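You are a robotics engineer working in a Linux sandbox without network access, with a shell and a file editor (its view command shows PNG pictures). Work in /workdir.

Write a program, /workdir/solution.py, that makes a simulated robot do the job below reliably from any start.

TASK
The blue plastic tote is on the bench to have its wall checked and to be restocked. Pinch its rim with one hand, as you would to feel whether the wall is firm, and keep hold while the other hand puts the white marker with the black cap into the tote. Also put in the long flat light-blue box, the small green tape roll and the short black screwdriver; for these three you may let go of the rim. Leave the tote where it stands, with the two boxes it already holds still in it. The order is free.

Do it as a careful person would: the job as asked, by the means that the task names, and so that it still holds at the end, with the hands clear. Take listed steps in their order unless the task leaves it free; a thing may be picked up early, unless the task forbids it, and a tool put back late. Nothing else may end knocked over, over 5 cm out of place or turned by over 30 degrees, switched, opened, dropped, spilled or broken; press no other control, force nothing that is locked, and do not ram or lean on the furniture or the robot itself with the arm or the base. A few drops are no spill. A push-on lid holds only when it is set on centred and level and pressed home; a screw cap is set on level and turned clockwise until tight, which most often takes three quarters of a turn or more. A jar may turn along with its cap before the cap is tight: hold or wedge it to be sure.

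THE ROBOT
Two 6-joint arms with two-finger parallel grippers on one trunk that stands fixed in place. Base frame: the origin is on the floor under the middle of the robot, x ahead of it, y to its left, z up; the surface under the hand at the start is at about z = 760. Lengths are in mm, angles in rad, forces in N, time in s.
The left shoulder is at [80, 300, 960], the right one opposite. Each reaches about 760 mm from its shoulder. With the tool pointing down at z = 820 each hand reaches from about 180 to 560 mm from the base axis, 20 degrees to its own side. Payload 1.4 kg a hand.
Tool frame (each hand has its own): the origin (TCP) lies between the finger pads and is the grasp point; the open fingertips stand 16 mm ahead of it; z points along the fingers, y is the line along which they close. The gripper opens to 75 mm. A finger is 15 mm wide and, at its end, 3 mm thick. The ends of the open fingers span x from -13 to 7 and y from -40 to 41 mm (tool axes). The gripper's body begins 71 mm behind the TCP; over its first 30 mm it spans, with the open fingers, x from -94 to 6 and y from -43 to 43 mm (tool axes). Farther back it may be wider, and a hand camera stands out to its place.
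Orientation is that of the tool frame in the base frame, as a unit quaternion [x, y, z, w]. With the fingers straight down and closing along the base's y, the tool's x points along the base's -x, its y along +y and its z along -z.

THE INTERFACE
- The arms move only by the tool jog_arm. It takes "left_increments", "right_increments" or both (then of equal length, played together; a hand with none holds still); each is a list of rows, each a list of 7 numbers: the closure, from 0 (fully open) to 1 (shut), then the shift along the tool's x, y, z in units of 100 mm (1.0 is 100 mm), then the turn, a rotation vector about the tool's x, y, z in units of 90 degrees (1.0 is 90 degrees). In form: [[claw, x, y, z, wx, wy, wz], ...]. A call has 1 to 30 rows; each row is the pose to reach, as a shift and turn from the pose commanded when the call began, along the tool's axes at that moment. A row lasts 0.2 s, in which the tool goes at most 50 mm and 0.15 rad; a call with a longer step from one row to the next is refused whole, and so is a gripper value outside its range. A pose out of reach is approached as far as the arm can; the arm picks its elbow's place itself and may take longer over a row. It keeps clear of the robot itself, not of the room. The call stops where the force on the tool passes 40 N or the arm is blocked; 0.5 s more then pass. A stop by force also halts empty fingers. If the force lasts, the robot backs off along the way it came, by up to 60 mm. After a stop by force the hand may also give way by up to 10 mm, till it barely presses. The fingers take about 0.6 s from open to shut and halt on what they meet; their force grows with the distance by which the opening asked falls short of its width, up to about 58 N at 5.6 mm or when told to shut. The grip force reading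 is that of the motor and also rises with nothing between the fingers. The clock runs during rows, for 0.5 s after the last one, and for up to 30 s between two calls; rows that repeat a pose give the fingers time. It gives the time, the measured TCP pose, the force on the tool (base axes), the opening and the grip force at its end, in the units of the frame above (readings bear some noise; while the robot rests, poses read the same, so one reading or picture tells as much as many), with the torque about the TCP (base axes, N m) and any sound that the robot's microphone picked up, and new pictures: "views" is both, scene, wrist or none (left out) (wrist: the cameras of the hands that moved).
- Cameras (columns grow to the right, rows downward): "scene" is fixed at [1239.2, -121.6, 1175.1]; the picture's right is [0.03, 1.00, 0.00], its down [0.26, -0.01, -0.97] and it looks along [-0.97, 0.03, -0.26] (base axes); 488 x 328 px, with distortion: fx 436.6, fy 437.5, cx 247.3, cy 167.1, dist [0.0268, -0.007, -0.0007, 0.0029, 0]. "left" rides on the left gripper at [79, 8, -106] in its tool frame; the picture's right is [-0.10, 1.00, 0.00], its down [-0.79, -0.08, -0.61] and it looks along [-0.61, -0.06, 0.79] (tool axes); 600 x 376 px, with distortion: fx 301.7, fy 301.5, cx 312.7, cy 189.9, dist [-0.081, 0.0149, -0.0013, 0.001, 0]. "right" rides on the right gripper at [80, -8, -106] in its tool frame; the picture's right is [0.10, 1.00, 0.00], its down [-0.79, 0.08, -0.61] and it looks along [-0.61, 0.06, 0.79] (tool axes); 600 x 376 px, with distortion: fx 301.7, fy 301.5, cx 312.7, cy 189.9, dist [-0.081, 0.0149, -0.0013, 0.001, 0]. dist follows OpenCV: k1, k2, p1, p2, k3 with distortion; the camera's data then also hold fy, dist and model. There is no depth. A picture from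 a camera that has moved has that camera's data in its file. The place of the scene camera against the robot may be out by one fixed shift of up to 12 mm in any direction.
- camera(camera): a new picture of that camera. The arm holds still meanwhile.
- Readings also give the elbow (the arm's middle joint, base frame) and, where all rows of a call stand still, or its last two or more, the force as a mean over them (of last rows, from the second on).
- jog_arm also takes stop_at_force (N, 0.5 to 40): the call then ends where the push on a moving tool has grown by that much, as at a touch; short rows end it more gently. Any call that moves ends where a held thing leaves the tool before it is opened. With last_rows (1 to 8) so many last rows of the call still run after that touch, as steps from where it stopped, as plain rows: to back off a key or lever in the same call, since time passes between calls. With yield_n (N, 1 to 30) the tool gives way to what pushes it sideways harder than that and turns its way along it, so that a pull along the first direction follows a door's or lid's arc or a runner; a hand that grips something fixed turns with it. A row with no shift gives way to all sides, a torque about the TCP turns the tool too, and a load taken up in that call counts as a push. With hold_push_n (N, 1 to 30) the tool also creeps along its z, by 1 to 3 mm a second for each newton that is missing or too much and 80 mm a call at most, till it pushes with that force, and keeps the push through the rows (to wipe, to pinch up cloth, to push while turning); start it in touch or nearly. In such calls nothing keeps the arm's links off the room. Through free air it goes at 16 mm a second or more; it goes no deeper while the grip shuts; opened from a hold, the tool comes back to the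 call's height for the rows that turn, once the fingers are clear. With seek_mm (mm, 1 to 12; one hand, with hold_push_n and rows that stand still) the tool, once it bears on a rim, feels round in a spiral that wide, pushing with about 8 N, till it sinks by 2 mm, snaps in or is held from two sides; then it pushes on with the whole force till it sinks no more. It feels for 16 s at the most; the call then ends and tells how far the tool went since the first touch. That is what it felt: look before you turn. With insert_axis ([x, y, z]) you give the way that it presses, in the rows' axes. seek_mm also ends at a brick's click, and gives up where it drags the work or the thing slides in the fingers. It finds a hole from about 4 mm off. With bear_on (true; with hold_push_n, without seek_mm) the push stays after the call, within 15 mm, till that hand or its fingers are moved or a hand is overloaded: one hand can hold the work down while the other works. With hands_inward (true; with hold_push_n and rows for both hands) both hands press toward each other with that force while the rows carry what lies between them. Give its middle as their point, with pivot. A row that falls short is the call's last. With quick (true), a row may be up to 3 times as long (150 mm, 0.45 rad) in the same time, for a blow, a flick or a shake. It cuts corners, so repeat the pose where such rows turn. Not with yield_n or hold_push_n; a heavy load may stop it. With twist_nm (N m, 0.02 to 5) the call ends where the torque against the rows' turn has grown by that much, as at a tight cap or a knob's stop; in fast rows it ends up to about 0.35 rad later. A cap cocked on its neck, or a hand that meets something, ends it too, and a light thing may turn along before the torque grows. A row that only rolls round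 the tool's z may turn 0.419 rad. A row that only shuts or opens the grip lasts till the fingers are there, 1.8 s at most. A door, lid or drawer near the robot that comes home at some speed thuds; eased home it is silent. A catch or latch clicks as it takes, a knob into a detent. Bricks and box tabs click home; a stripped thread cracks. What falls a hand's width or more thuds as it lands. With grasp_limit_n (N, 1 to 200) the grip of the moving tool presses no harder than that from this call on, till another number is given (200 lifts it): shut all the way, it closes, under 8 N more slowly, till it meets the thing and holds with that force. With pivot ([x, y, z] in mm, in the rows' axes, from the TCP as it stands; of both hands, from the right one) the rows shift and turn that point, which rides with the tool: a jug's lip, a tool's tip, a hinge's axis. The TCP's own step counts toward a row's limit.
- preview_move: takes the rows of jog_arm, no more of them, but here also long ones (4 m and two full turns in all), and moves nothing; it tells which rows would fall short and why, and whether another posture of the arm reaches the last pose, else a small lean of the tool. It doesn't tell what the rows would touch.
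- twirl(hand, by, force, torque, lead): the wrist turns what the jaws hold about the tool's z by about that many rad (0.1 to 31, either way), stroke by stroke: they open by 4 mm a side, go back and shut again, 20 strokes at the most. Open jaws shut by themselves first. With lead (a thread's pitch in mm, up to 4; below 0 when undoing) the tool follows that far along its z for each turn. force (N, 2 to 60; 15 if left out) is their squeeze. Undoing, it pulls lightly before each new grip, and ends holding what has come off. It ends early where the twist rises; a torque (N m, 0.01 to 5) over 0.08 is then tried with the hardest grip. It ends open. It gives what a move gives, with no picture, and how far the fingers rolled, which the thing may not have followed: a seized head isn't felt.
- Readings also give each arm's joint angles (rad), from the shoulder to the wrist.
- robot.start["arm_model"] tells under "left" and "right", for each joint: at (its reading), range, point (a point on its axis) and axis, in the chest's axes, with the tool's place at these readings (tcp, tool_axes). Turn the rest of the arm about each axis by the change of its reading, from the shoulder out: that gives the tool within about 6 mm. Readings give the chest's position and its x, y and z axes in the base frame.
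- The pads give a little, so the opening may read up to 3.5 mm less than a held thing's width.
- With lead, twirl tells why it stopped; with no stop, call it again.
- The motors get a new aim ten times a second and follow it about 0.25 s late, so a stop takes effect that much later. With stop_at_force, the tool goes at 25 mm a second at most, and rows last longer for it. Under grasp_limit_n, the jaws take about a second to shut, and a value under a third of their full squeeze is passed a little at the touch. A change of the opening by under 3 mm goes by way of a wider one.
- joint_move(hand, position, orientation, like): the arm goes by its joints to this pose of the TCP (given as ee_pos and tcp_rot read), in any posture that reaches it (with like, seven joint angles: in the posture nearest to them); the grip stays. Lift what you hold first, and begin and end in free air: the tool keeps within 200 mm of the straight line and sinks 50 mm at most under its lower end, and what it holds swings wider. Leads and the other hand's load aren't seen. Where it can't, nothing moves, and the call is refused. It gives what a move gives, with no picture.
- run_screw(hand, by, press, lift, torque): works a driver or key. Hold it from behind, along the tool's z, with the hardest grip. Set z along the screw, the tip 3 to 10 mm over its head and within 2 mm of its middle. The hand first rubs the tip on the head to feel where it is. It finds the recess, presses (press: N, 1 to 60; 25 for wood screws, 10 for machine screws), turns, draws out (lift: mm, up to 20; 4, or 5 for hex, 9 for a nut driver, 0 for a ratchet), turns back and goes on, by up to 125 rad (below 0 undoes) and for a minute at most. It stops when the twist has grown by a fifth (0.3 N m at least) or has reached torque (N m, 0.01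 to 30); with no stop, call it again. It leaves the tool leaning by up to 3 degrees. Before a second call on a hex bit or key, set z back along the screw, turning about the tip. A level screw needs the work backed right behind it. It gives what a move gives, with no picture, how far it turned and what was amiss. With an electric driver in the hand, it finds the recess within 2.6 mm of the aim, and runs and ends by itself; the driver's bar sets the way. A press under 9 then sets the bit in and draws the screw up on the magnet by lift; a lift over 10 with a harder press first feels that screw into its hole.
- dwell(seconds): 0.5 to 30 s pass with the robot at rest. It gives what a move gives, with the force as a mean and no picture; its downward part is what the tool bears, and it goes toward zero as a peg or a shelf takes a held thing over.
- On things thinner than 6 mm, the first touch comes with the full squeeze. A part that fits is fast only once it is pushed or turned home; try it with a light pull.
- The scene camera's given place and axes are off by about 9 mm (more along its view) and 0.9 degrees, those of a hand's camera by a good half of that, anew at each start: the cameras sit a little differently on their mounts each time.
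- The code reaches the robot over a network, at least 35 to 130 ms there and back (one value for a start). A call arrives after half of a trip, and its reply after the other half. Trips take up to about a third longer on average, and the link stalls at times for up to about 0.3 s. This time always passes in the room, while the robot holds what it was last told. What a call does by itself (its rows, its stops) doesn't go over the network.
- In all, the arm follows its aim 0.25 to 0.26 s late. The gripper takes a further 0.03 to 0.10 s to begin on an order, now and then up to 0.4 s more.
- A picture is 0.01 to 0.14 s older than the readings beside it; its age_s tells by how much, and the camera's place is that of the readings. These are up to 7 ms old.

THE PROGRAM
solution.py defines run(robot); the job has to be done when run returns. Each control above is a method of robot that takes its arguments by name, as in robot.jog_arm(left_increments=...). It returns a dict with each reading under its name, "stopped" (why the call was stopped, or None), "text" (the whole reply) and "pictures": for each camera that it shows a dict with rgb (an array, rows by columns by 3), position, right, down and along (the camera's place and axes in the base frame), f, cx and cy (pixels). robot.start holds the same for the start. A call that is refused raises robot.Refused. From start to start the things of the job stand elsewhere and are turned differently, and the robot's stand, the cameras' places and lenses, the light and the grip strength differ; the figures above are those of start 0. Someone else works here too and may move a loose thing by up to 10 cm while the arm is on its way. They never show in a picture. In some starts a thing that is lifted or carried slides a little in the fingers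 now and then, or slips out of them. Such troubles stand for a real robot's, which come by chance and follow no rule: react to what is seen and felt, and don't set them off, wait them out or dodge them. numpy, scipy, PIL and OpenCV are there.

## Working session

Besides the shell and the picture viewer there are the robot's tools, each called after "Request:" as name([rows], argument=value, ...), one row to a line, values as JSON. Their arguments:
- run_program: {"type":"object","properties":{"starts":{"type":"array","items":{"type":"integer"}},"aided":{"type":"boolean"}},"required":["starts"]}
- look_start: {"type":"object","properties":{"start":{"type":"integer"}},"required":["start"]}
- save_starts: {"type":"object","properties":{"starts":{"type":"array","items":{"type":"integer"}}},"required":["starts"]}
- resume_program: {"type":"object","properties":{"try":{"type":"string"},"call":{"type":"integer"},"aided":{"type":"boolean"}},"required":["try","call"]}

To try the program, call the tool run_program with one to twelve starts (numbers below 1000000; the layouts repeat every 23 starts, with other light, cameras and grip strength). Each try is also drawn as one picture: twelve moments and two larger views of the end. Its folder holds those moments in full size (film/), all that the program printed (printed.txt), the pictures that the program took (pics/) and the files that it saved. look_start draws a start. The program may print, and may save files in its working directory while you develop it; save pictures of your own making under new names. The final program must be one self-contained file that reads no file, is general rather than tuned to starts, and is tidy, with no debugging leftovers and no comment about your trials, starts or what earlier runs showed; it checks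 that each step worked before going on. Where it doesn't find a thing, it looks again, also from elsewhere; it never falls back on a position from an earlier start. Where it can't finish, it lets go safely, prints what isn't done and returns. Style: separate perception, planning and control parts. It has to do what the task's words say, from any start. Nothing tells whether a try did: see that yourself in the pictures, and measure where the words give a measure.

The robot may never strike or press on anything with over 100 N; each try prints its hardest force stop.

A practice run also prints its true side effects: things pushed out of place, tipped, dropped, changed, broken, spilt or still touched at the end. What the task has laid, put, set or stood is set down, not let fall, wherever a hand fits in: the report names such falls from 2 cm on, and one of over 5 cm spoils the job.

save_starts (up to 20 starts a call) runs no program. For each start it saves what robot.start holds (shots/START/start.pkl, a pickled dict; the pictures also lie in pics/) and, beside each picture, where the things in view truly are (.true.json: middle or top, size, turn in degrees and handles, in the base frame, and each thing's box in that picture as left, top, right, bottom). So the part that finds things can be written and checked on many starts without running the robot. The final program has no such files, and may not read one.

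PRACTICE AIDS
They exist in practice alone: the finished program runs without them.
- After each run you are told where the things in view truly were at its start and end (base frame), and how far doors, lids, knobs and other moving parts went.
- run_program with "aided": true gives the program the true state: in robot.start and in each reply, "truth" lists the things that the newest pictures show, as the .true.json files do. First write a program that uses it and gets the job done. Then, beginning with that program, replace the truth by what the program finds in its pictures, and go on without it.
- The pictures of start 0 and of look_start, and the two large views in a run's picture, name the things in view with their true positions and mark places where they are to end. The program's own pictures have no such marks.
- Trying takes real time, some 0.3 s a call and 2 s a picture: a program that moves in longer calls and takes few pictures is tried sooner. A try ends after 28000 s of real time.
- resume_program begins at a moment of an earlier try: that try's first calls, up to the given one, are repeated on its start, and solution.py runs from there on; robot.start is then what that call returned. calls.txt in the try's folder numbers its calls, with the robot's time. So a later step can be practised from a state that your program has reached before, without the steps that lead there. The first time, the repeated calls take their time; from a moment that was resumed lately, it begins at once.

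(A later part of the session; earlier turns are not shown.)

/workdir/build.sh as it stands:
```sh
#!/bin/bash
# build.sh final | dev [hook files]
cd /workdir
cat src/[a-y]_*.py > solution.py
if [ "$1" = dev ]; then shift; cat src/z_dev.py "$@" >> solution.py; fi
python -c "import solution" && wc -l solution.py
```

Request:
run_program(starts=[544,533,545,503,570,577,522,504,540,525], aided=true)

```text
start 544: the program ran to its end; ended at 220 s after 146 calls; force stops 0; side effects: none; picture: runs/040_start544/film.png
truly, at the start (base frame, mm): marker pen middle [429.0, -387.0, 769.0], turned 151.0 degrees; blue tote middle [418.0, -88.0, 804.0], turned -123.0 degrees; nozzle strip box middle [496.0, 229.0, 770.0], turned 84.0 degrees; insulating tape middle [448.0, 392.0, 769.0], turned -12.0 degrees; stubby screwdriver middle [450.0, -512.0, 776.0], turned -146.0 degrees; swab box middle [395.0, -124.0, 795.0], turned -33.0 degrees; lint-free foam pad middle [585.0, -375.0, 776.0]; blue print button middle [635.0, -262.0, 788.0], slid to -0.0 (shut 0.0, open 4.0); filter box middle [450.0, -57.0, 795.0], turned -33.0 degrees; ink cartridge middle [677.0, 210.0, 835.0], turned -90.0 degrees; proof printer power switch middle [700.0, -262.0, 790.0], turned to 90.0 degrees (shut 0.0, open 90.0); lab beaker middle [720.0, -380.0, 807.0], turned -90.0 degrees; bench scale tare button middle [584.0, -575.0, 779.0], slid to -0.0 (shut 0.0, open 2.0); proof head middle [742.0, 210.0, 865.0], slid to 0.0 (shut 0.0, open 350.0); bench scale middle [670.0, -520.0, 769.0], turned -90.0 degrees; proof sheet middle [755.0, 440.0, 760.0], its own corners [[708.0, 517.0, 760.0], [697.0, 370.0, 760.0], [802.0, 363.0, 760.0], [813.0, 510.0, 760.0]],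 100% lying open
truly, at the end (base frame, mm): marker pen middle [435.0, -100.0, 834.0], turned 147.0 degrees; blue tote middle [417.0, -89.0, 804.0], turned -123.0 degrees; nozzle strip box middle [437.0, -47.0, 836.0], turned 147.0 degrees; insulating tape middle [335.0, -94.0, 835.0], turned -149.0 degrees; stubby screwdriver middle [430.0, -153.0, 842.0], turned 148.0 degrees; swab box middle [393.0, -126.0, 795.0], turned -33.0 degrees; lint-free foam pad middle [585.0, -375.0, 776.0]; filter box middle [449.0, -58.0, 795.0], turned -33.0 degrees; blue print button middle [635.0, -262.0, 788.0], slid to -0.0 (shut 0.0, open 4.0); tool drawer middle [430.0, 310.0, 609.0], slid to 0.0 (shut 0.0, open 340.0); bench scale tare button middle [584.0, -575.0, 779.0], slid to -0.0 (shut 0.0, open 2.0)
truly, parts that move: blue print button slides from 0 (shut) to 4 (open) mm: -0 at the start, -0 to -0 on the way, -0 at the end; proof printer power switch turns from 0 (shut) to 90 (open) degrees: 90 at the start, 90 to 90 on the way, 90 at the end; bench scale tare button slides from 0 (shut) to 2 (open) mm: -0 at the start, -0 to -0 on the way, -0 at the end; proof head slides from 0 (shut) to 350 (open) mm: 0 at the start, 0 to 0 on the way, 0 at the end; cartridge drawer slides from 0 (shut) to 340 (open) mm: 0 at the start, 0 to 0 on the way, 0 at the end; tape drawer slides from 0 (shut) to 340 (open) mm: 0 at the start, 0 to 0 on the way, 0 at the end; tool drawer slides from 0 (shut) to 340 (open) mm: 0 at the start, 0 to 0 on the way, 0 at the end
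The marker is in the tote.
The light-blue box is in the tote.
The tape roll is in the tote.
The screwdriver is in the tote.

start 533: the program ran to its end; ended at 213 s after 140 calls; force stops 0; side effects: none; picture: runs/040_start533/film.png
truly, at the start (base frame, mm): marker pen middle [443.0, -242.0, 769.0], turned -20.0 degrees; blue tote middle [482.0, -71.0, 804.0], turned 99.0 degrees; nozzle strip box middle [436.0, 256.0, 770.0], turned 149.0 degrees; insulating tape middle [583.0, 402.0, 769.0], turned -64.0 degrees; stubby screwdriver middle [397.0, -360.0, 776.0], turned -100.0 degrees; filter box middle [479.0, -115.0, 795.0], turned -171.0 degrees; lint-free foam pad middle [635.0, -325.0, 776.0]; swab box middle [475.0, -29.0, 795.0], turned -171.0 degrees; blue print button middle [685.0, -212.0, 788.0], slid to -0.0 (shut 0.0, open 4.0); ink cartridge middle [727.0, 260.0, 835.0], turned -90.0 degrees; bench scale tare button middle [634.0, -525.0, 779.0], slid to -0.0 (shut 0.0, open 2.0); cartridge drawer middle [480.0, -90.0, 609.0], slid to 0.0 (shut 0.0, open 340.0); proof printer power switch middle [750.0, -212.0, 790.0], turned to 90.0 degrees (shut 0.0, open 90.0); bench scale middle [720.0, -470.0, 769.0], turned -90.0 degrees; proof head middle [792.0, 260.0, 865.0], slid to 0.0 (shut 0.0, open 350.0); rubber stamp middle [630.0, -615.0, 799.0], turned -90.0 degrees
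truly, at the end (base frame, mm): marker pen middle [518.0, -127.0, 835.0], turned 9.0 degrees; blue tote middle [482.0, -71.0, 804.0], turned 99.0 degrees; nozzle strip box middle [465.0, -22.0, 836.0], turned -171.0 degrees; insulating tape middle [421.0, -106.0, 835.0], turned -123.0 degrees; stubby screwdriver middle [531.0, -74.0, 842.0], turned -171.0 degrees; filter box middle [479.0, -115.0, 795.0], turned -171.0 degrees; swab box middle [475.0, -29.0, 795.0], turned -171.0 degrees; lint-free foam pad middle [635.0, -325.0, 776.0]; tool drawer middle [480.0, 360.0, 609.0], slid to 0.0 (shut 0.0, open 340.0)
truly, parts that move: blue print button slides from 0 (shut) to 4 (open) mm: -0 at the start, -0 to -0 on the way, -0 at the end; bench scale tare button slides from 0 (shut) to 2 (open) mm: -0 at the start, -0 to -0 on the way, -0 at the end; cartridge drawer slides from 0 (shut) to 340 (open) mm: 0 at the start, 0 to 0 on the way, 0 at the end; proof printer power switch turns from 0 (shut) to 90 (open) degrees: 90 at the start, 90 to 90 on the way, 90 at the end; proof head slides from 0 (shut) to 350 (open) mm: 0 at the start, 0 to 0 on the way, 0 at the end; tape drawer slides from 0 (shut) to 340 (open) mm: 0 at the start, 0 to 0 on the way, 0 at the end; tool drawer slides from 0 (shut) to 340 (open) mm: 0 at the start, 0 to 0 on the way, 0 at the end; cleaner spray bottle trigger turns from 0 (shut) to 20 (open) degrees: -0 at the start, -0 to -0 on the way, -0 at the end
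The marker is in the tote.
The light-blue box is in the tote.
The tape roll is in the tote.
The screwdriver is in the tote.

start 545: the program ran to its end; ended at 209 s after 138 calls; force stops 0; side effects: none; picture: runs/040_start545/film.png
truly, at the start (base frame, mm): marker pen middle [545.0, -221.0, 769.0], turned 166.0 degrees; blue tote middle [445.0, -16.0, 804.0], turned 62.0 degrees; nozzle strip box middle [444.0, 204.0, 770.0], turned 12.0 degrees; insulating tape middle [527.0, 502.0, 769.0], turned 155.0 degrees; stubby screwdriver middle [368.0, -242.0, 776.0], turned -134.0 degrees; lint-free foam pad middle [635.0, -325.0, 776.0]; filter box middle [416.0, -49.0, 795.0], turned 152.0 degrees; swab box middle [465.0, 22.0, 795.0], turned 152.0 degrees; blue print button middle [685.0, -212.0, 788.0], slid to -0.0 (shut 0.0, open 4.0); ink cartridge middle [727.0, 260.0, 835.0], turned -90.0 degrees; cartridge drawer middle [480.0, -90.0, 609.0], slid to 0.0 (shut 0.0, open 340.0); proof printer power switch middle [750.0, -212.0, 790.0], turned to 90.0 degrees (shut 0.0, open 90.0); bench scale middle [720.0, -470.0, 769.0], turned -90.0 degrees; lab beaker middle [770.0, -330.0, 807.0], turned -90.0 degrees; proof head middle [792.0, 260.0, 865.0], slid to 0.0 (shut 0.0, open 350.0); rubber stamp middle [630.0, -615.0, 799.0], turned -90.0 degrees
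truly, at the end (base frame, mm): marker pen middle [468.0, -28.0, 834.0], turned 152.0 degrees; blue tote middle [445.0, -17.0, 804.0], turned 62.0 degrees; nozzle strip box middle [463.0, 29.0, 836.0], turned -28.0 degrees; insulating tape middle [365.0, -27.0, 835.0], turned 34.0 degrees; stubby screwdriver middle [461.0, -83.0, 842.0], turned 154.0 degrees; filter box middle [416.0, -51.0, 795.0], turned 152.0 degrees; swab box middle [465.0, 22.0, 795.0], turned 152.0 degrees; lint-free foam pad middle [635.0, -325.0, 776.0]; tool drawer middle [480.0, 360.0, 609.0], slid to 0.0 (shut 0.0, open 340.0)
truly, parts that move: blue print button slides from 0 (shut) to 4 (open) mm: -0 at the start, -0 to -0 on the way, -0 at the end; cartridge drawer slides from 0 (shut) to 340 (open) mm: 0 at the start, 0 to 0 on the way, 0 at the end; proof printer power switch turns from 0 (shut) to 90 (open) degrees: 90 at the start, 90 to 90 on the way, 90 at the end; proof head slides from 0 (shut) to 350 (open) mm: 0 at the start, 0 to 0 on the way, 0 at the end; tape drawer slides from 0 (shut) to 340 (open) mm: 0 at the start, 0 to 0 on the way, 0 at the end; bench scale tare button slides from 0 (shut) to 2 (open) mm: -0 at the start, -0 to -0 on the way, -0 at the end; tool drawer slides from 0 (shut) to 340 (open) mm: 0 at the start, 0 to 0 on the way, 0 at the end
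The marker is in the tote.
The light-blue box is in the tote.
The tape roll is in the tote.
The screwdriver is in the tote.

start 503: the program ran to its end; ended at 270 s after 181 calls; force stops 0; side effects: none; picture: runs/040_start503/film.png
truly, at the start (base frame, mm): marker pen middle [494.0, -205.0, 769.0], turned -11.0 degrees; blue tote middle [416.0, -35.0, 804.0], turned -89.0 degrees; nozzle strip box middle [490.0, 268.0, 770.0], turned 75.0 degrees; insulating tape middle [335.0, 346.0, 769.0], turned -121.0 degrees; stubby screwdriver middle [503.0, -455.0, 776.0], turned -109.0 degrees; lint-free foam pad middle [585.0, -325.0, 776.0]; swab box middle [417.0, -78.0, 795.0], turned 1.0 degrees; blue print button middle [635.0, -212.0, 788.0], slid to -0.0 (shut 0.0, open 4.0); ink cartridge middle [677.0, 260.0, 835.0], turned -90.0 degrees; filter box middle [425.0, 8.0, 795.0], turned 1.0 degrees; bench scale tare button middle [584.0, -525.0, 779.0], slid to -0.0 (shut 0.0, open 2.0); proof printer power switch middle [700.0, -212.0, 790.0], turned to 90.0 degrees (shut 0.0, open 90.0); lab beaker middle [720.0, -330.0, 807.0], turned -90.0 degrees; bench scale middle [670.0, -470.0, 769.0], turned -90.0 degrees; proof head middle [742.0, 260.0, 865.0], slid to 0.0 (shut 0.0, open 350.0); rubber stamp middle [580.0, -615.0, 799.0], turned -90.0 degrees
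truly, at the end (base frame, mm): marker pen middle [396.0, -37.0, 833.0], turned 1.0 degrees; blue tote middle [416.0, -35.0, 804.0], turned -89.0 degrees; nozzle strip box middle [411.0, 12.0, 836.0], turned 1.0 degrees; insulating tape middle [349.0, -85.0, 835.0], turned -134.0 degrees; stubby screwdriver middle [458.0, -69.0, 842.0], turned 31.0 degrees; swab box middle [418.0, -79.0, 795.0], turned 1.0 degrees; lint-free foam pad middle [585.0, -325.0, 776.0]; filter box middle [426.0, 8.0, 795.0], turned 1.0 degrees; tool drawer middle [430.0, 360.0, 609.0], slid to 0.0 (shut 0.0, open 340.0); bench scale tare button middle [584.0, -525.0, 779.0], slid to -0.0 (shut 0.0, open 2.0); blue print button middle [635.0, -212.0, 788.0], slid to -0.0 (shut 0.0, open 4.0); ink cartridge middle [677.0, 260.0, 835.0], turned -90.0 degrees
truly, parts that move: blue print button slides from 0 (shut) to 4 (open) mm: -0 at the start, -0 to -0 on the way, -0 at the end; bench scale tare button slides from 0 (shut) to 2 (open) mm: -0 at the start, -0 to -0 on the way, -0 at the end; proof printer power switch turns from 0 (shut) to 90 (open) degrees: 90 at the start, 90 to 90 on the way, 90 at the end; proof head slides from 0 (shut) to 350 (open) mm: 0 at the start, 0 to 0 on the way, 0 at the end; tool drawer slides from 0 (shut) to 340 (open) mm: 0 at the start, 0 to 0 on the way, 0 at the end; cartridge drawer slides from 0 (shut) to 340 (open) mm: 0 at the start, 0 to 0 on the way, 0 at the end; tape drawer slides from 0 (shut) to 340 (open) mm: 0 at the start, 0 to 0 on the way, 0 at the end
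tape roll: the tape roll isn't seen where it was
The marker is in the tote.
The light-blue box is in the tote.
The tape roll is in the tote.
The screwdriver is in the tote.

start 570: the program ran to its end; ended at 225 s after 140 calls; force stops 0; side effects: none; picture: runs/040_start570/film.png
truly, at the start (base frame, mm): marker pen middle [354.0, -273.0, 769.0], turned 80.0 degrees; blue tote middle [441.0, -49.0, 804.0], turned 107.0 degrees; nozzle strip box middle [592.0, 326.0, 770.0], turned 94.0 degrees; insulating tape middle [424.0, 460.0, 769.0], turned -57.0 degrees; stubby screwdriver middle [440.0, -280.0, 776.0], turned 69.0 degrees; filter box middle [444.0, -93.0, 795.0], turned -163.0 degrees; lint-free foam pad middle [635.0, -325.0, 776.0]; swab box middle [428.0, -8.0, 795.0], turned -163.0 degrees; blue print button middle [685.0, -212.0, 788.0], slid to -0.0 (shut 0.0, open 4.0); ink cartridge middle [727.0, 260.0, 835.0], turned -90.0 degrees; bench scale tare button middle [634.0, -525.0, 779.0], slid to -0.0 (shut 0.0, open 2.0); cartridge drawer middle [480.0, -90.0, 609.0], slid to 0.0 (shut 0.0, open 340.0); proof printer power switch middle [750.0, -212.0, 790.0], turned to 90.0 degrees (shut 0.0, open 90.0); bench scale middle [720.0, -470.0, 769.0], turned -90.0 degrees; lab beaker middle [770.0, -330.0, 807.0], turned -90.0 degrees; proof head middle [792.0, 260.0, 865.0], slid to 0.0 (shut 0.0, open 350.0)
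truly, at the end (base frame, mm): marker pen middle [423.0, -57.0, 833.0], turned 16.0 degrees; blue tote middle [441.0, -50.0, 804.0], turned 107.0 degrees; nozzle strip box middle [415.0, -1.0, 836.0], turned 17.0 degrees; insulating tape middle [391.0, -113.0, 835.0], turned -132.0 degrees; stubby screwdriver middle [494.0, -71.0, 842.0], turned 46.0 degrees; filter box middle [444.0, -94.0, 795.0], turned -163.0 degrees; swab box middle [429.0, -9.0, 795.0], turned -166.0 degrees; lint-free foam pad middle [635.0, -325.0, 776.0]; tool drawer middle [480.0, 360.0, 609.0], slid to 0.0 (shut 0.0, open 340.0)
truly, parts that move: blue print button slides from 0 (shut) to 4 (open) mm: -0 at the start, -0 to -0 on the way, -0 at the end; bench scale tare button slides from 0 (shut) to 2 (open) mm: -0 at the start, -0 to -0 on the way, -0 at the end; cartridge drawer slides from 0 (shut) to 340 (open) mm: 0 at the start, 0 to 0 on the way, 0 at the end; proof printer power switch turns from 0 (shut) to 90 (open) degrees: 90 at the start, 90 to 90 on the way, 90 at the end; proof head slides from 0 (shut) to 350 (open) mm: 0 at the start, 0 to 0 on the way, 0 at the end; tape drawer slides from 0 (shut) to 340 (open) mm: 0 at the start, 0 to 0 on the way, 0 at the end; tool drawer slides from 0 (shut) to 340 (open) mm: 0 at the start, 0 to 0 on the way, 0 at the end
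The marker is in the tote.
The light-blue box is in the tote.
The tape roll is in the tote.
The screwdriver is in the tote.

start 577: the program ran to its end; ended at 213 s after 140 calls; force stops 0; side effects: none; picture: runs/040_start577/film.png
truly, at the start (base frame, mm): marker pen middle [390.0, -279.0, 769.0], turned -176.0 degrees; blue tote middle [436.0, 27.0, 804.0], turned -148.0 degrees; nozzle strip box middle [398.0, 342.0, 770.0], turned -33.0 degrees; insulating tape middle [604.0, 454.0, 769.0], turned -72.0 degrees; stubby screwdriver middle [463.0, -467.0, 776.0], turned 162.0 degrees; lint-free foam pad middle [635.0, -325.0, 776.0]; filter box middle [478.0, 41.0, 795.0], turned -58.0 degrees; swab box middle [399.0, 4.0, 795.0], turned -58.0 degrees; blue print button middle [685.0, -212.0, 788.0], slid to -0.0 (shut 0.0, open 4.0); ink cartridge middle [727.0, 260.0, 835.0], turned -90.0 degrees; bench scale tare button middle [634.0, -525.0, 779.0], slid to -0.0 (shut 0.0, open 2.0); cartridge drawer middle [480.0, -90.0, 609.0], slid to 0.0 (shut 0.0, open 340.0); proof printer power switch middle [750.0, -212.0, 790.0], turned to 90.0 degrees (shut 0.0, open 90.0); bench scale middle [720.0, -470.0, 769.0], turned -90.0 degrees; lab beaker middle [770.0, -330.0, 807.0], turned -90.0 degrees; proof head middle [792.0, 260.0, 865.0], slid to 0.0 (shut 0.0, open 350.0)
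truly, at the end (base frame, mm): marker pen middle [445.0, 8.0, 833.0], turned -58.0 degrees; blue tote middle [436.0, 26.0, 804.0], turned -148.0 degrees; nozzle strip box middle [473.0, 56.0, 836.0], turned -58.0 degrees; insulating tape middle [363.0, 58.0, 835.0], turned -52.0 degrees; stubby screwdriver middle [415.0, -34.0, 842.0], turned -59.0 degrees; filter box middle [478.0, 40.0, 795.0], turned -58.0 degrees; swab box middle [399.0, 2.0, 795.0], turned -58.0 degrees; lint-free foam pad middle [635.0, -325.0, 776.0]; tool drawer middle [480.0, 360.0, 609.0], slid to 0.0 (shut 0.0, open 340.0)
truly, parts that move: blue print button slides from 0 (shut) to 4 (open) mm: -0 at the start, -0 to -0 on the way, -0 at the end; bench scale tare button slides from 0 (shut) to 2 (open) mm: -0 at the start, -0 to -0 on the way, -0 at the end; cartridge drawer slides from 0 (shut) to 340 (open) mm: 0 at the start, 0 to 0 on the way, 0 at the end; proof printer power switch turns from 0 (shut) to 90 (open) degrees: 90 at the start, 90 to 90 on the way, 90 at the end; proof head slides from 0 (shut) to 350 (open) mm: 0 at the start, 0 to 0 on the way, 0 at the end; tape drawer slides from 0 (shut) to 340 (open) mm: 0 at the start, 0 to 0 on the way, 0 at the end; tool drawer slides from 0 (shut) to 340 (open) mm: 0 at the start, 0 to 0 on the way, 0 at the end
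The marker is in the tote.
The light-blue box is in the tote.
The tape roll is in the tote.
The screwdriver is in the tote.

start 522: the program ran to its end; ended at 204 s after 137 calls; force stops 0; side effects: none; picture: runs/040_start522/film.png
truly, at the start (base frame, mm): marker pen middle [545.0, -221.0, 769.0], turned 166.0 degrees; blue tote middle [445.0, -16.0, 804.0], turned 62.0 degrees; nozzle strip box middle [444.0, 204.0, 770.0], turned 12.0 degrees; insulating tape middle [527.0, 502.0, 769.0], turned 155.0 degrees; stubby screwdriver middle [368.0, -242.0, 776.0], turned -134.0 degrees; lint-free foam pad middle [635.0, -325.0, 776.0]; filter box middle [416.0, -49.0, 795.0], turned 152.0 degrees; swab box middle [465.0, 22.0, 795.0], turned 152.0 degrees; blue print button middle [685.0, -212.0, 788.0], slid to -0.0 (shut 0.0, open 4.0); ink cartridge middle [727.0, 260.0, 835.0], turned -90.0 degrees; cartridge drawer middle [480.0, -90.0, 609.0], slid to 0.0 (shut 0.0, open 340.0); proof printer power switch middle [750.0, -212.0, 790.0], turned to 90.0 degrees (shut 0.0, open 90.0); bench scale middle [720.0, -470.0, 769.0], turned -90.0 degrees; lab beaker middle [770.0, -330.0, 807.0], turned -90.0 degrees; proof head middle [792.0, 260.0, 865.0], slid to 0.0 (shut 0.0, open 350.0); rubber stamp middle [630.0, -615.0, 799.0], turned -90.0 degrees
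truly, at the end (base frame, mm): marker pen middle [464.0, -27.0, 833.0], turned 151.0 degrees; blue tote middle [445.0, -16.0, 804.0], turned 62.0 degrees; nozzle strip box middle [465.0, 27.0, 836.0], turned -28.0 degrees; insulating tape middle [365.0, -29.0, 835.0], turned 34.0 degrees; stubby screwdriver middle [466.0, -73.0, 842.0], turned 152.0 degrees; filter box middle [415.0, -54.0, 795.0], turned 151.0 degrees; swab box middle [465.0, 22.0, 795.0], turned 152.0 degrees; lint-free foam pad middle [635.0, -325.0, 776.0]; tool drawer middle [480.0, 360.0, 609.0], slid to 0.0 (shut 0.0, open 340.0)
truly, parts that move: blue print button slides from 0 (shut) to 4 (open) mm: -0 at the start, -0 to -0 on the way, -0 at the end; cartridge drawer slides from 0 (shut) to 340 (open) mm: 0 at the start, 0 to 0 on the way, 0 at the end; proof printer power switch turns from 0 (shut) to 90 (open) degrees: 90 at the start, 90 to 90 on the way, 90 at the end; proof head slides from 0 (shut) to 350 (open) mm: 0 at the start, 0 to 0 on the way, 0 at the end; tape drawer slides from 0 (shut) to 340 (open) mm: 0 at the start, 0 to 0 on the way, 0 at the end; bench scale tare button slides from 0 (shut) to 2 (open) mm: -0 at the start, -0 to -0 on the way, -0 at the end; tool drawer slides from 0 (shut) to 340 (open) mm: 0 at the start, 0 to 0 on the way, 0 at the end
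The marker is in the tote.
The light-blue box is in the tote.
The tape roll is in the tote.
The screwdriver is in the tote.

start 504: the program ran to its end; ended at 213 s after 137 calls; force stops 0; side effects: none; picture: runs/040_start504/film.png
truly, at the start (base frame, mm): marker pen middle [414.0, -228.0, 769.0], turned 151.0 degrees; blue tote middle [432.0, -3.0, 804.0], turned -19.0 degrees; nozzle strip box middle [512.0, 322.0, 770.0], turned 99.0 degrees; insulating tape middle [386.0, 483.0, 769.0], turned -134.0 degrees; stubby screwdriver middle [466.0, -355.0, 776.0], turned 36.0 degrees; lint-free foam pad middle [635.0, -275.0, 776.0]; filter box middle [395.0, 21.0, 795.0], turned 71.0 degrees; swab box middle [473.0, -17.0, 795.0], turned 71.0 degrees; ink cartridge middle [727.0, 310.0, 835.0], turned -90.0 degrees; blue print button middle [685.0, -162.0, 788.0], slid to -0.0 (shut 0.0, open 4.0); bench scale middle [720.0, -420.0, 769.0], turned -90.0 degrees; rubber stamp middle [630.0, -565.0, 799.0], turned -90.0 degrees; lab beaker middle [770.0, -280.0, 807.0], turned -90.0 degrees; cartridge drawer middle [480.0, -40.0, 609.0], slid to 0.0 (shut 0.0, open 340.0); proof printer power switch middle [750.0, -162.0, 790.0], turned to 90.0 degrees (shut 0.0, open 90.0); proof head middle [792.0, 310.0, 865.0], slid to 0.0 (shut 0.0, open 350.0)
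truly, at the end (base frame, mm): marker pen middle [424.0, -24.0, 834.0], turned -109.0 degrees; blue tote middle [432.0, -4.0, 804.0], turned -19.0 degrees; nozzle strip box middle [389.0, 14.0, 836.0], turned 71.0 degrees; insulating tape middle [499.0, 40.0, 835.0], turned -158.0 degrees; stubby screwdriver middle [461.0, -64.0, 842.0], turned 69.0 degrees; filter box middle [395.0, 20.0, 795.0], turned 71.0 degrees; swab box middle [472.0, -20.0, 795.0], turned 71.0 degrees; lint-free foam pad middle [635.0, -275.0, 776.0]; tool drawer middle [480.0, 410.0, 609.0], slid to 0.0 (shut 0.0, open 340.0); bench scale tare button middle [634.0, -475.0, 779.0], slid to -0.0 (shut 0.0, open 2.0)
truly, parts that move: blue print button slides from 0 (shut) to 4 (open) mm: -0 at the start, -0 to -0 on the way, -0 at the end; cartridge drawer slides from 0 (shut) to 340 (open) mm: 0 at the start, 0 to 0 on the way, 0 at the end; proof printer power switch turns from 0 (shut) to 90 (open) degrees: 90 at the start, 90 to 90 on the way, 90 at the end; proof head slides from 0 (shut) to 350 (open) mm: 0 at the start, 0 to 0 on the way, 0 at the end; tape drawer slides from 0 (shut) to 340 (open) mm: 0 at the start, 0 to 0 on the way, 0 at the end; bench scale tare button slides from 0 (shut) to 2 (open) mm: -0 at the start, -0 to -0 on the way, -0 at the end; tool drawer slides from 0 (shut) to 340 (open) mm: 0 at the start, 0 to 0 on the way, 0 at the end
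The marker is in the tote.
The light-blue box is in the tote.
The tape roll is in the tote.
The screwdriver is in the tote.

start 540: the program ran to its end; ended at 212 s after 143 calls; force stops 0; side effects: none; picture: runs/040_start540/film.png
truly, at the start (base frame, mm): marker pen middle [519.0, -236.0, 769.0], turned 116.0 degrees; blue tote middle [550.0, 33.0, 804.0], turned -171.0 degrees; nozzle strip box middle [532.0, 298.0, 770.0], turned -25.0 degrees; insulating tape middle [516.0, 414.0, 769.0], turned 175.0 degrees; stubby screwdriver middle [507.0, -456.0, 776.0], turned -43.0 degrees; lint-free foam pad middle [685.0, -325.0, 776.0]; swab box middle [508.0, 26.0, 795.0], turned -81.0 degrees; tool drawer middle [530.0, 360.0, 609.0], slid to 0.0 (shut 0.0, open 340.0); filter box middle [594.0, 30.0, 795.0], turned -81.0 degrees; blue print button middle [735.0, -212.0, 788.0], slid to -0.0 (shut 0.0, open 4.0); cartridge drawer middle [530.0, -90.0, 609.0], slid to 0.0 (shut 0.0, open 340.0); ink cartridge middle [777.0, 260.0, 835.0], turned -90.0 degrees; tape drawer middle [530.0, -540.0, 609.0], slid to 0.0 (shut 0.0, open 340.0); proof printer power switch middle [800.0, -212.0, 790.0], turned to 90.0 degrees (shut 0.0, open 90.0); bench scale middle [770.0, -470.0, 769.0], turned -90.0 degrees; lab beaker middle [820.0, -330.0, 807.0], turned -90.0 degrees
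truly, at the end (base frame, mm): marker pen middle [554.0, 17.0, 834.0], turned 99.0 degrees; blue tote middle [551.0, 32.0, 804.0], turned -171.0 degrees; nozzle strip box middle [501.0, 27.0, 836.0], turned -82.0 degrees; insulating tape middle [587.0, 104.0, 835.0], turned 168.0 degrees; stubby screwdriver middle [615.0, -3.0, 842.0], turned 101.0 degrees; swab box middle [506.0, 26.0, 795.0], turned -81.0 degrees; lint-free foam pad middle [685.0, -325.0, 776.0]
truly, parts that move: tool drawer slides from 0 (shut) to 340 (open) mm: 0 at the start, 0 to 0 on the way, 0 at the end; blue print button slides from 0 (shut) to 4 (open) mm: -0 at the start, -0 to -0 on the way, -0 at the end; cartridge drawer slides from 0 (shut) to 340 (open) mm: 0 at the start, 0 to 0 on the way, 0 at the end; tape drawer slides from 0 (shut) to 340 (open) mm: 0 at the start, 0 to 0 on the way, 0 at the end; proof printer power switch turns from 0 (shut) to 90 (open) degrees: 90 at the start, 90 to 90 on the way, 90 at the end; bench scale tare button slides from 0 (shut) to 2 (open) mm: -0 at the start, -0 to -0 on the way, -0 at the end; proof head slides from 0 (shut) to 350 (open) mm: 0 at the start, 0 to 0 on the way, 0 at the end
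The marker is in the tote.
The light-blue box is in the tote.
The tape roll is in the tote.
The screwdriver is in the tote.

start 525: the program ran to its end; ended at 225 s after 137 calls; force stops 0; side effects: none; picture: runs/040_start525/film.png
truly, at the start (base frame, mm): marker pen middle [469.0, -383.0, 769.0], turned -3.0 degrees; blue tote middle [499.0, -78.0, 804.0], turned 13.0 degrees; nozzle strip box middle [371.0, 249.0, 770.0], turned -101.0 degrees; insulating tape middle [487.0, 377.0, 769.0], turned -169.0 degrees; stubby screwdriver middle [472.0, -495.0, 776.0], turned -84.0 degrees; filter box middle [455.0, -78.0, 795.0], turned 103.0 degrees; lint-free foam pad middle [635.0, -375.0, 776.0]; swab box middle [541.0, -68.0, 795.0], turned 103.0 degrees; cartridge drawer middle [480.0, -140.0, 609.0], slid to 0.0 (shut 0.0, open 340.0); ink cartridge middle [727.0, 210.0, 835.0], turned -90.0 degrees; bench scale tare button middle [634.0, -575.0, 779.0], slid to -0.0 (shut 0.0, open 2.0); lab beaker middle [770.0, -380.0, 807.0], turned -90.0 degrees; proof head middle [792.0, 210.0, 865.0], slid to 0.0 (shut 0.0, open 350.0); bench scale middle [720.0, -520.0, 769.0], turned -90.0 degrees; rubber stamp middle [630.0, -665.0, 799.0], turned -90.0 degrees; proof sheet middle [805.0, 440.0, 760.0], its own corners [[758.0, 517.0, 760.0], [747.0, 370.0, 760.0], [852.0, 363.0, 760.0], [863.0, 510.0, 760.0]], 100% lying open
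truly, at the end (base frame, mm): marker pen middle [505.0, -96.0, 834.0], turned 103.0 degrees; blue tote middle [500.0, -79.0, 804.0], turned 13.0 degrees; nozzle strip box middle [451.0, -83.0, 836.0], turned 103.0 degrees; insulating tape middle [533.0, -5.0, 835.0], turned 158.0 degrees; stubby screwdriver middle [564.0, -106.0, 842.0], turned 103.0 degrees; filter box middle [455.0, -78.0, 795.0], turned 103.0 degrees; lint-free foam pad middle [635.0, -375.0, 776.0]; swab box middle [542.0, -69.0, 795.0], turned 103.0 degrees; tool drawer middle [480.0, 310.0, 609.0], slid to 0.0 (shut 0.0, open 340.0); blue print button middle [685.0, -262.0, 788.0], slid to -0.0 (shut 0.0, open 4.0)
truly, parts that move: cartridge drawer slides from 0 (shut) to 340 (open) mm: 0 at the start, 0 to 0 on the way, 0 at the end; bench scale tare button slides from 0 (shut) to 2 (open) mm: -0 at the start, -0 to -0 on the way, -0 at the end; proof head slides from 0 (shut) to 350 (open) mm: 0 at the start, 0 to 0 on the way, 0 at the end; proof printer power switch turns from 0 (shut) to 90 (open) degrees: 90 at the start, 90 to 90 on the way, 90 at the end; tape drawer slides from 0 (shut) to 340 (open) mm: 0 at the start, 0 to 0 on the way, 0 at the end; tool drawer slides from 0 (shut) to 340 (open) mm: 0 at the start, 0 to 0 on the way, 0 at the end; blue print button slides from 0 (shut) to 4 (open) mm: -0 at the start, -0 to -0 on the way, -0 at the end; cleaner spray bottle trigger turns from 0 (shut) to 20 (open) degrees: -0 at the start, -0 to -0 on the way, -0 at the end
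The marker is in the tote.
The light-blue box is in the tote.
The tape roll is in the tote.
The screwdriver is in the tote.
```

```bash
cd /workdir && ./build.sh final && wc -l solution.py && awk 'length > 105' solution.py | head && grep -n -i -E "truth|debug|trace|pickle|open\(|start [0-9]|trial" solution.py | head -30; cp solution.py dev/final_v3.py; cp -r src src_v9
```

```text
1803 solution.py
1803 solution.py
518:    def trace(self, pose, parts, reach):
541:        return Trace(rows[:, :3], rows[:, 3:5], rows[:, 5:7], rows[:, 7], rows[:, 8] > 0,
545:class Trace(NamedTuple):
599:        trace = view.trace(pose, parts, span)
600:        if len(trace.found) < 8:
602:        slack = roughness[trace.part] * view.focus / apply(pose, trace.on_model)[:, 2]
603:        swell_slopes = np.eye(len(parts))[:, trace.part] * np.hypot(0.5, slack)
606:            misses = dot(view.project(apply(pose @ steps, trace.on_model)) - trace.found, trace.normals)
609:            weights = trace.strength / (1 + (miss / np.maximum(scale, noise)) ** 2) ** 2 / noise ** 2
618:    on_edge = (np.abs(miss) < 1.5 * noise) & (trace.strength > 0.2)
619:    amiss = ~on_edge & trace.due
624:               on_edge.sum() / (judged.sum() + 1), weakest, trace.in_view)
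900:        return thing is not TOTE and view.trace(pose, thing.parts, 3).in_view < 0.35
```

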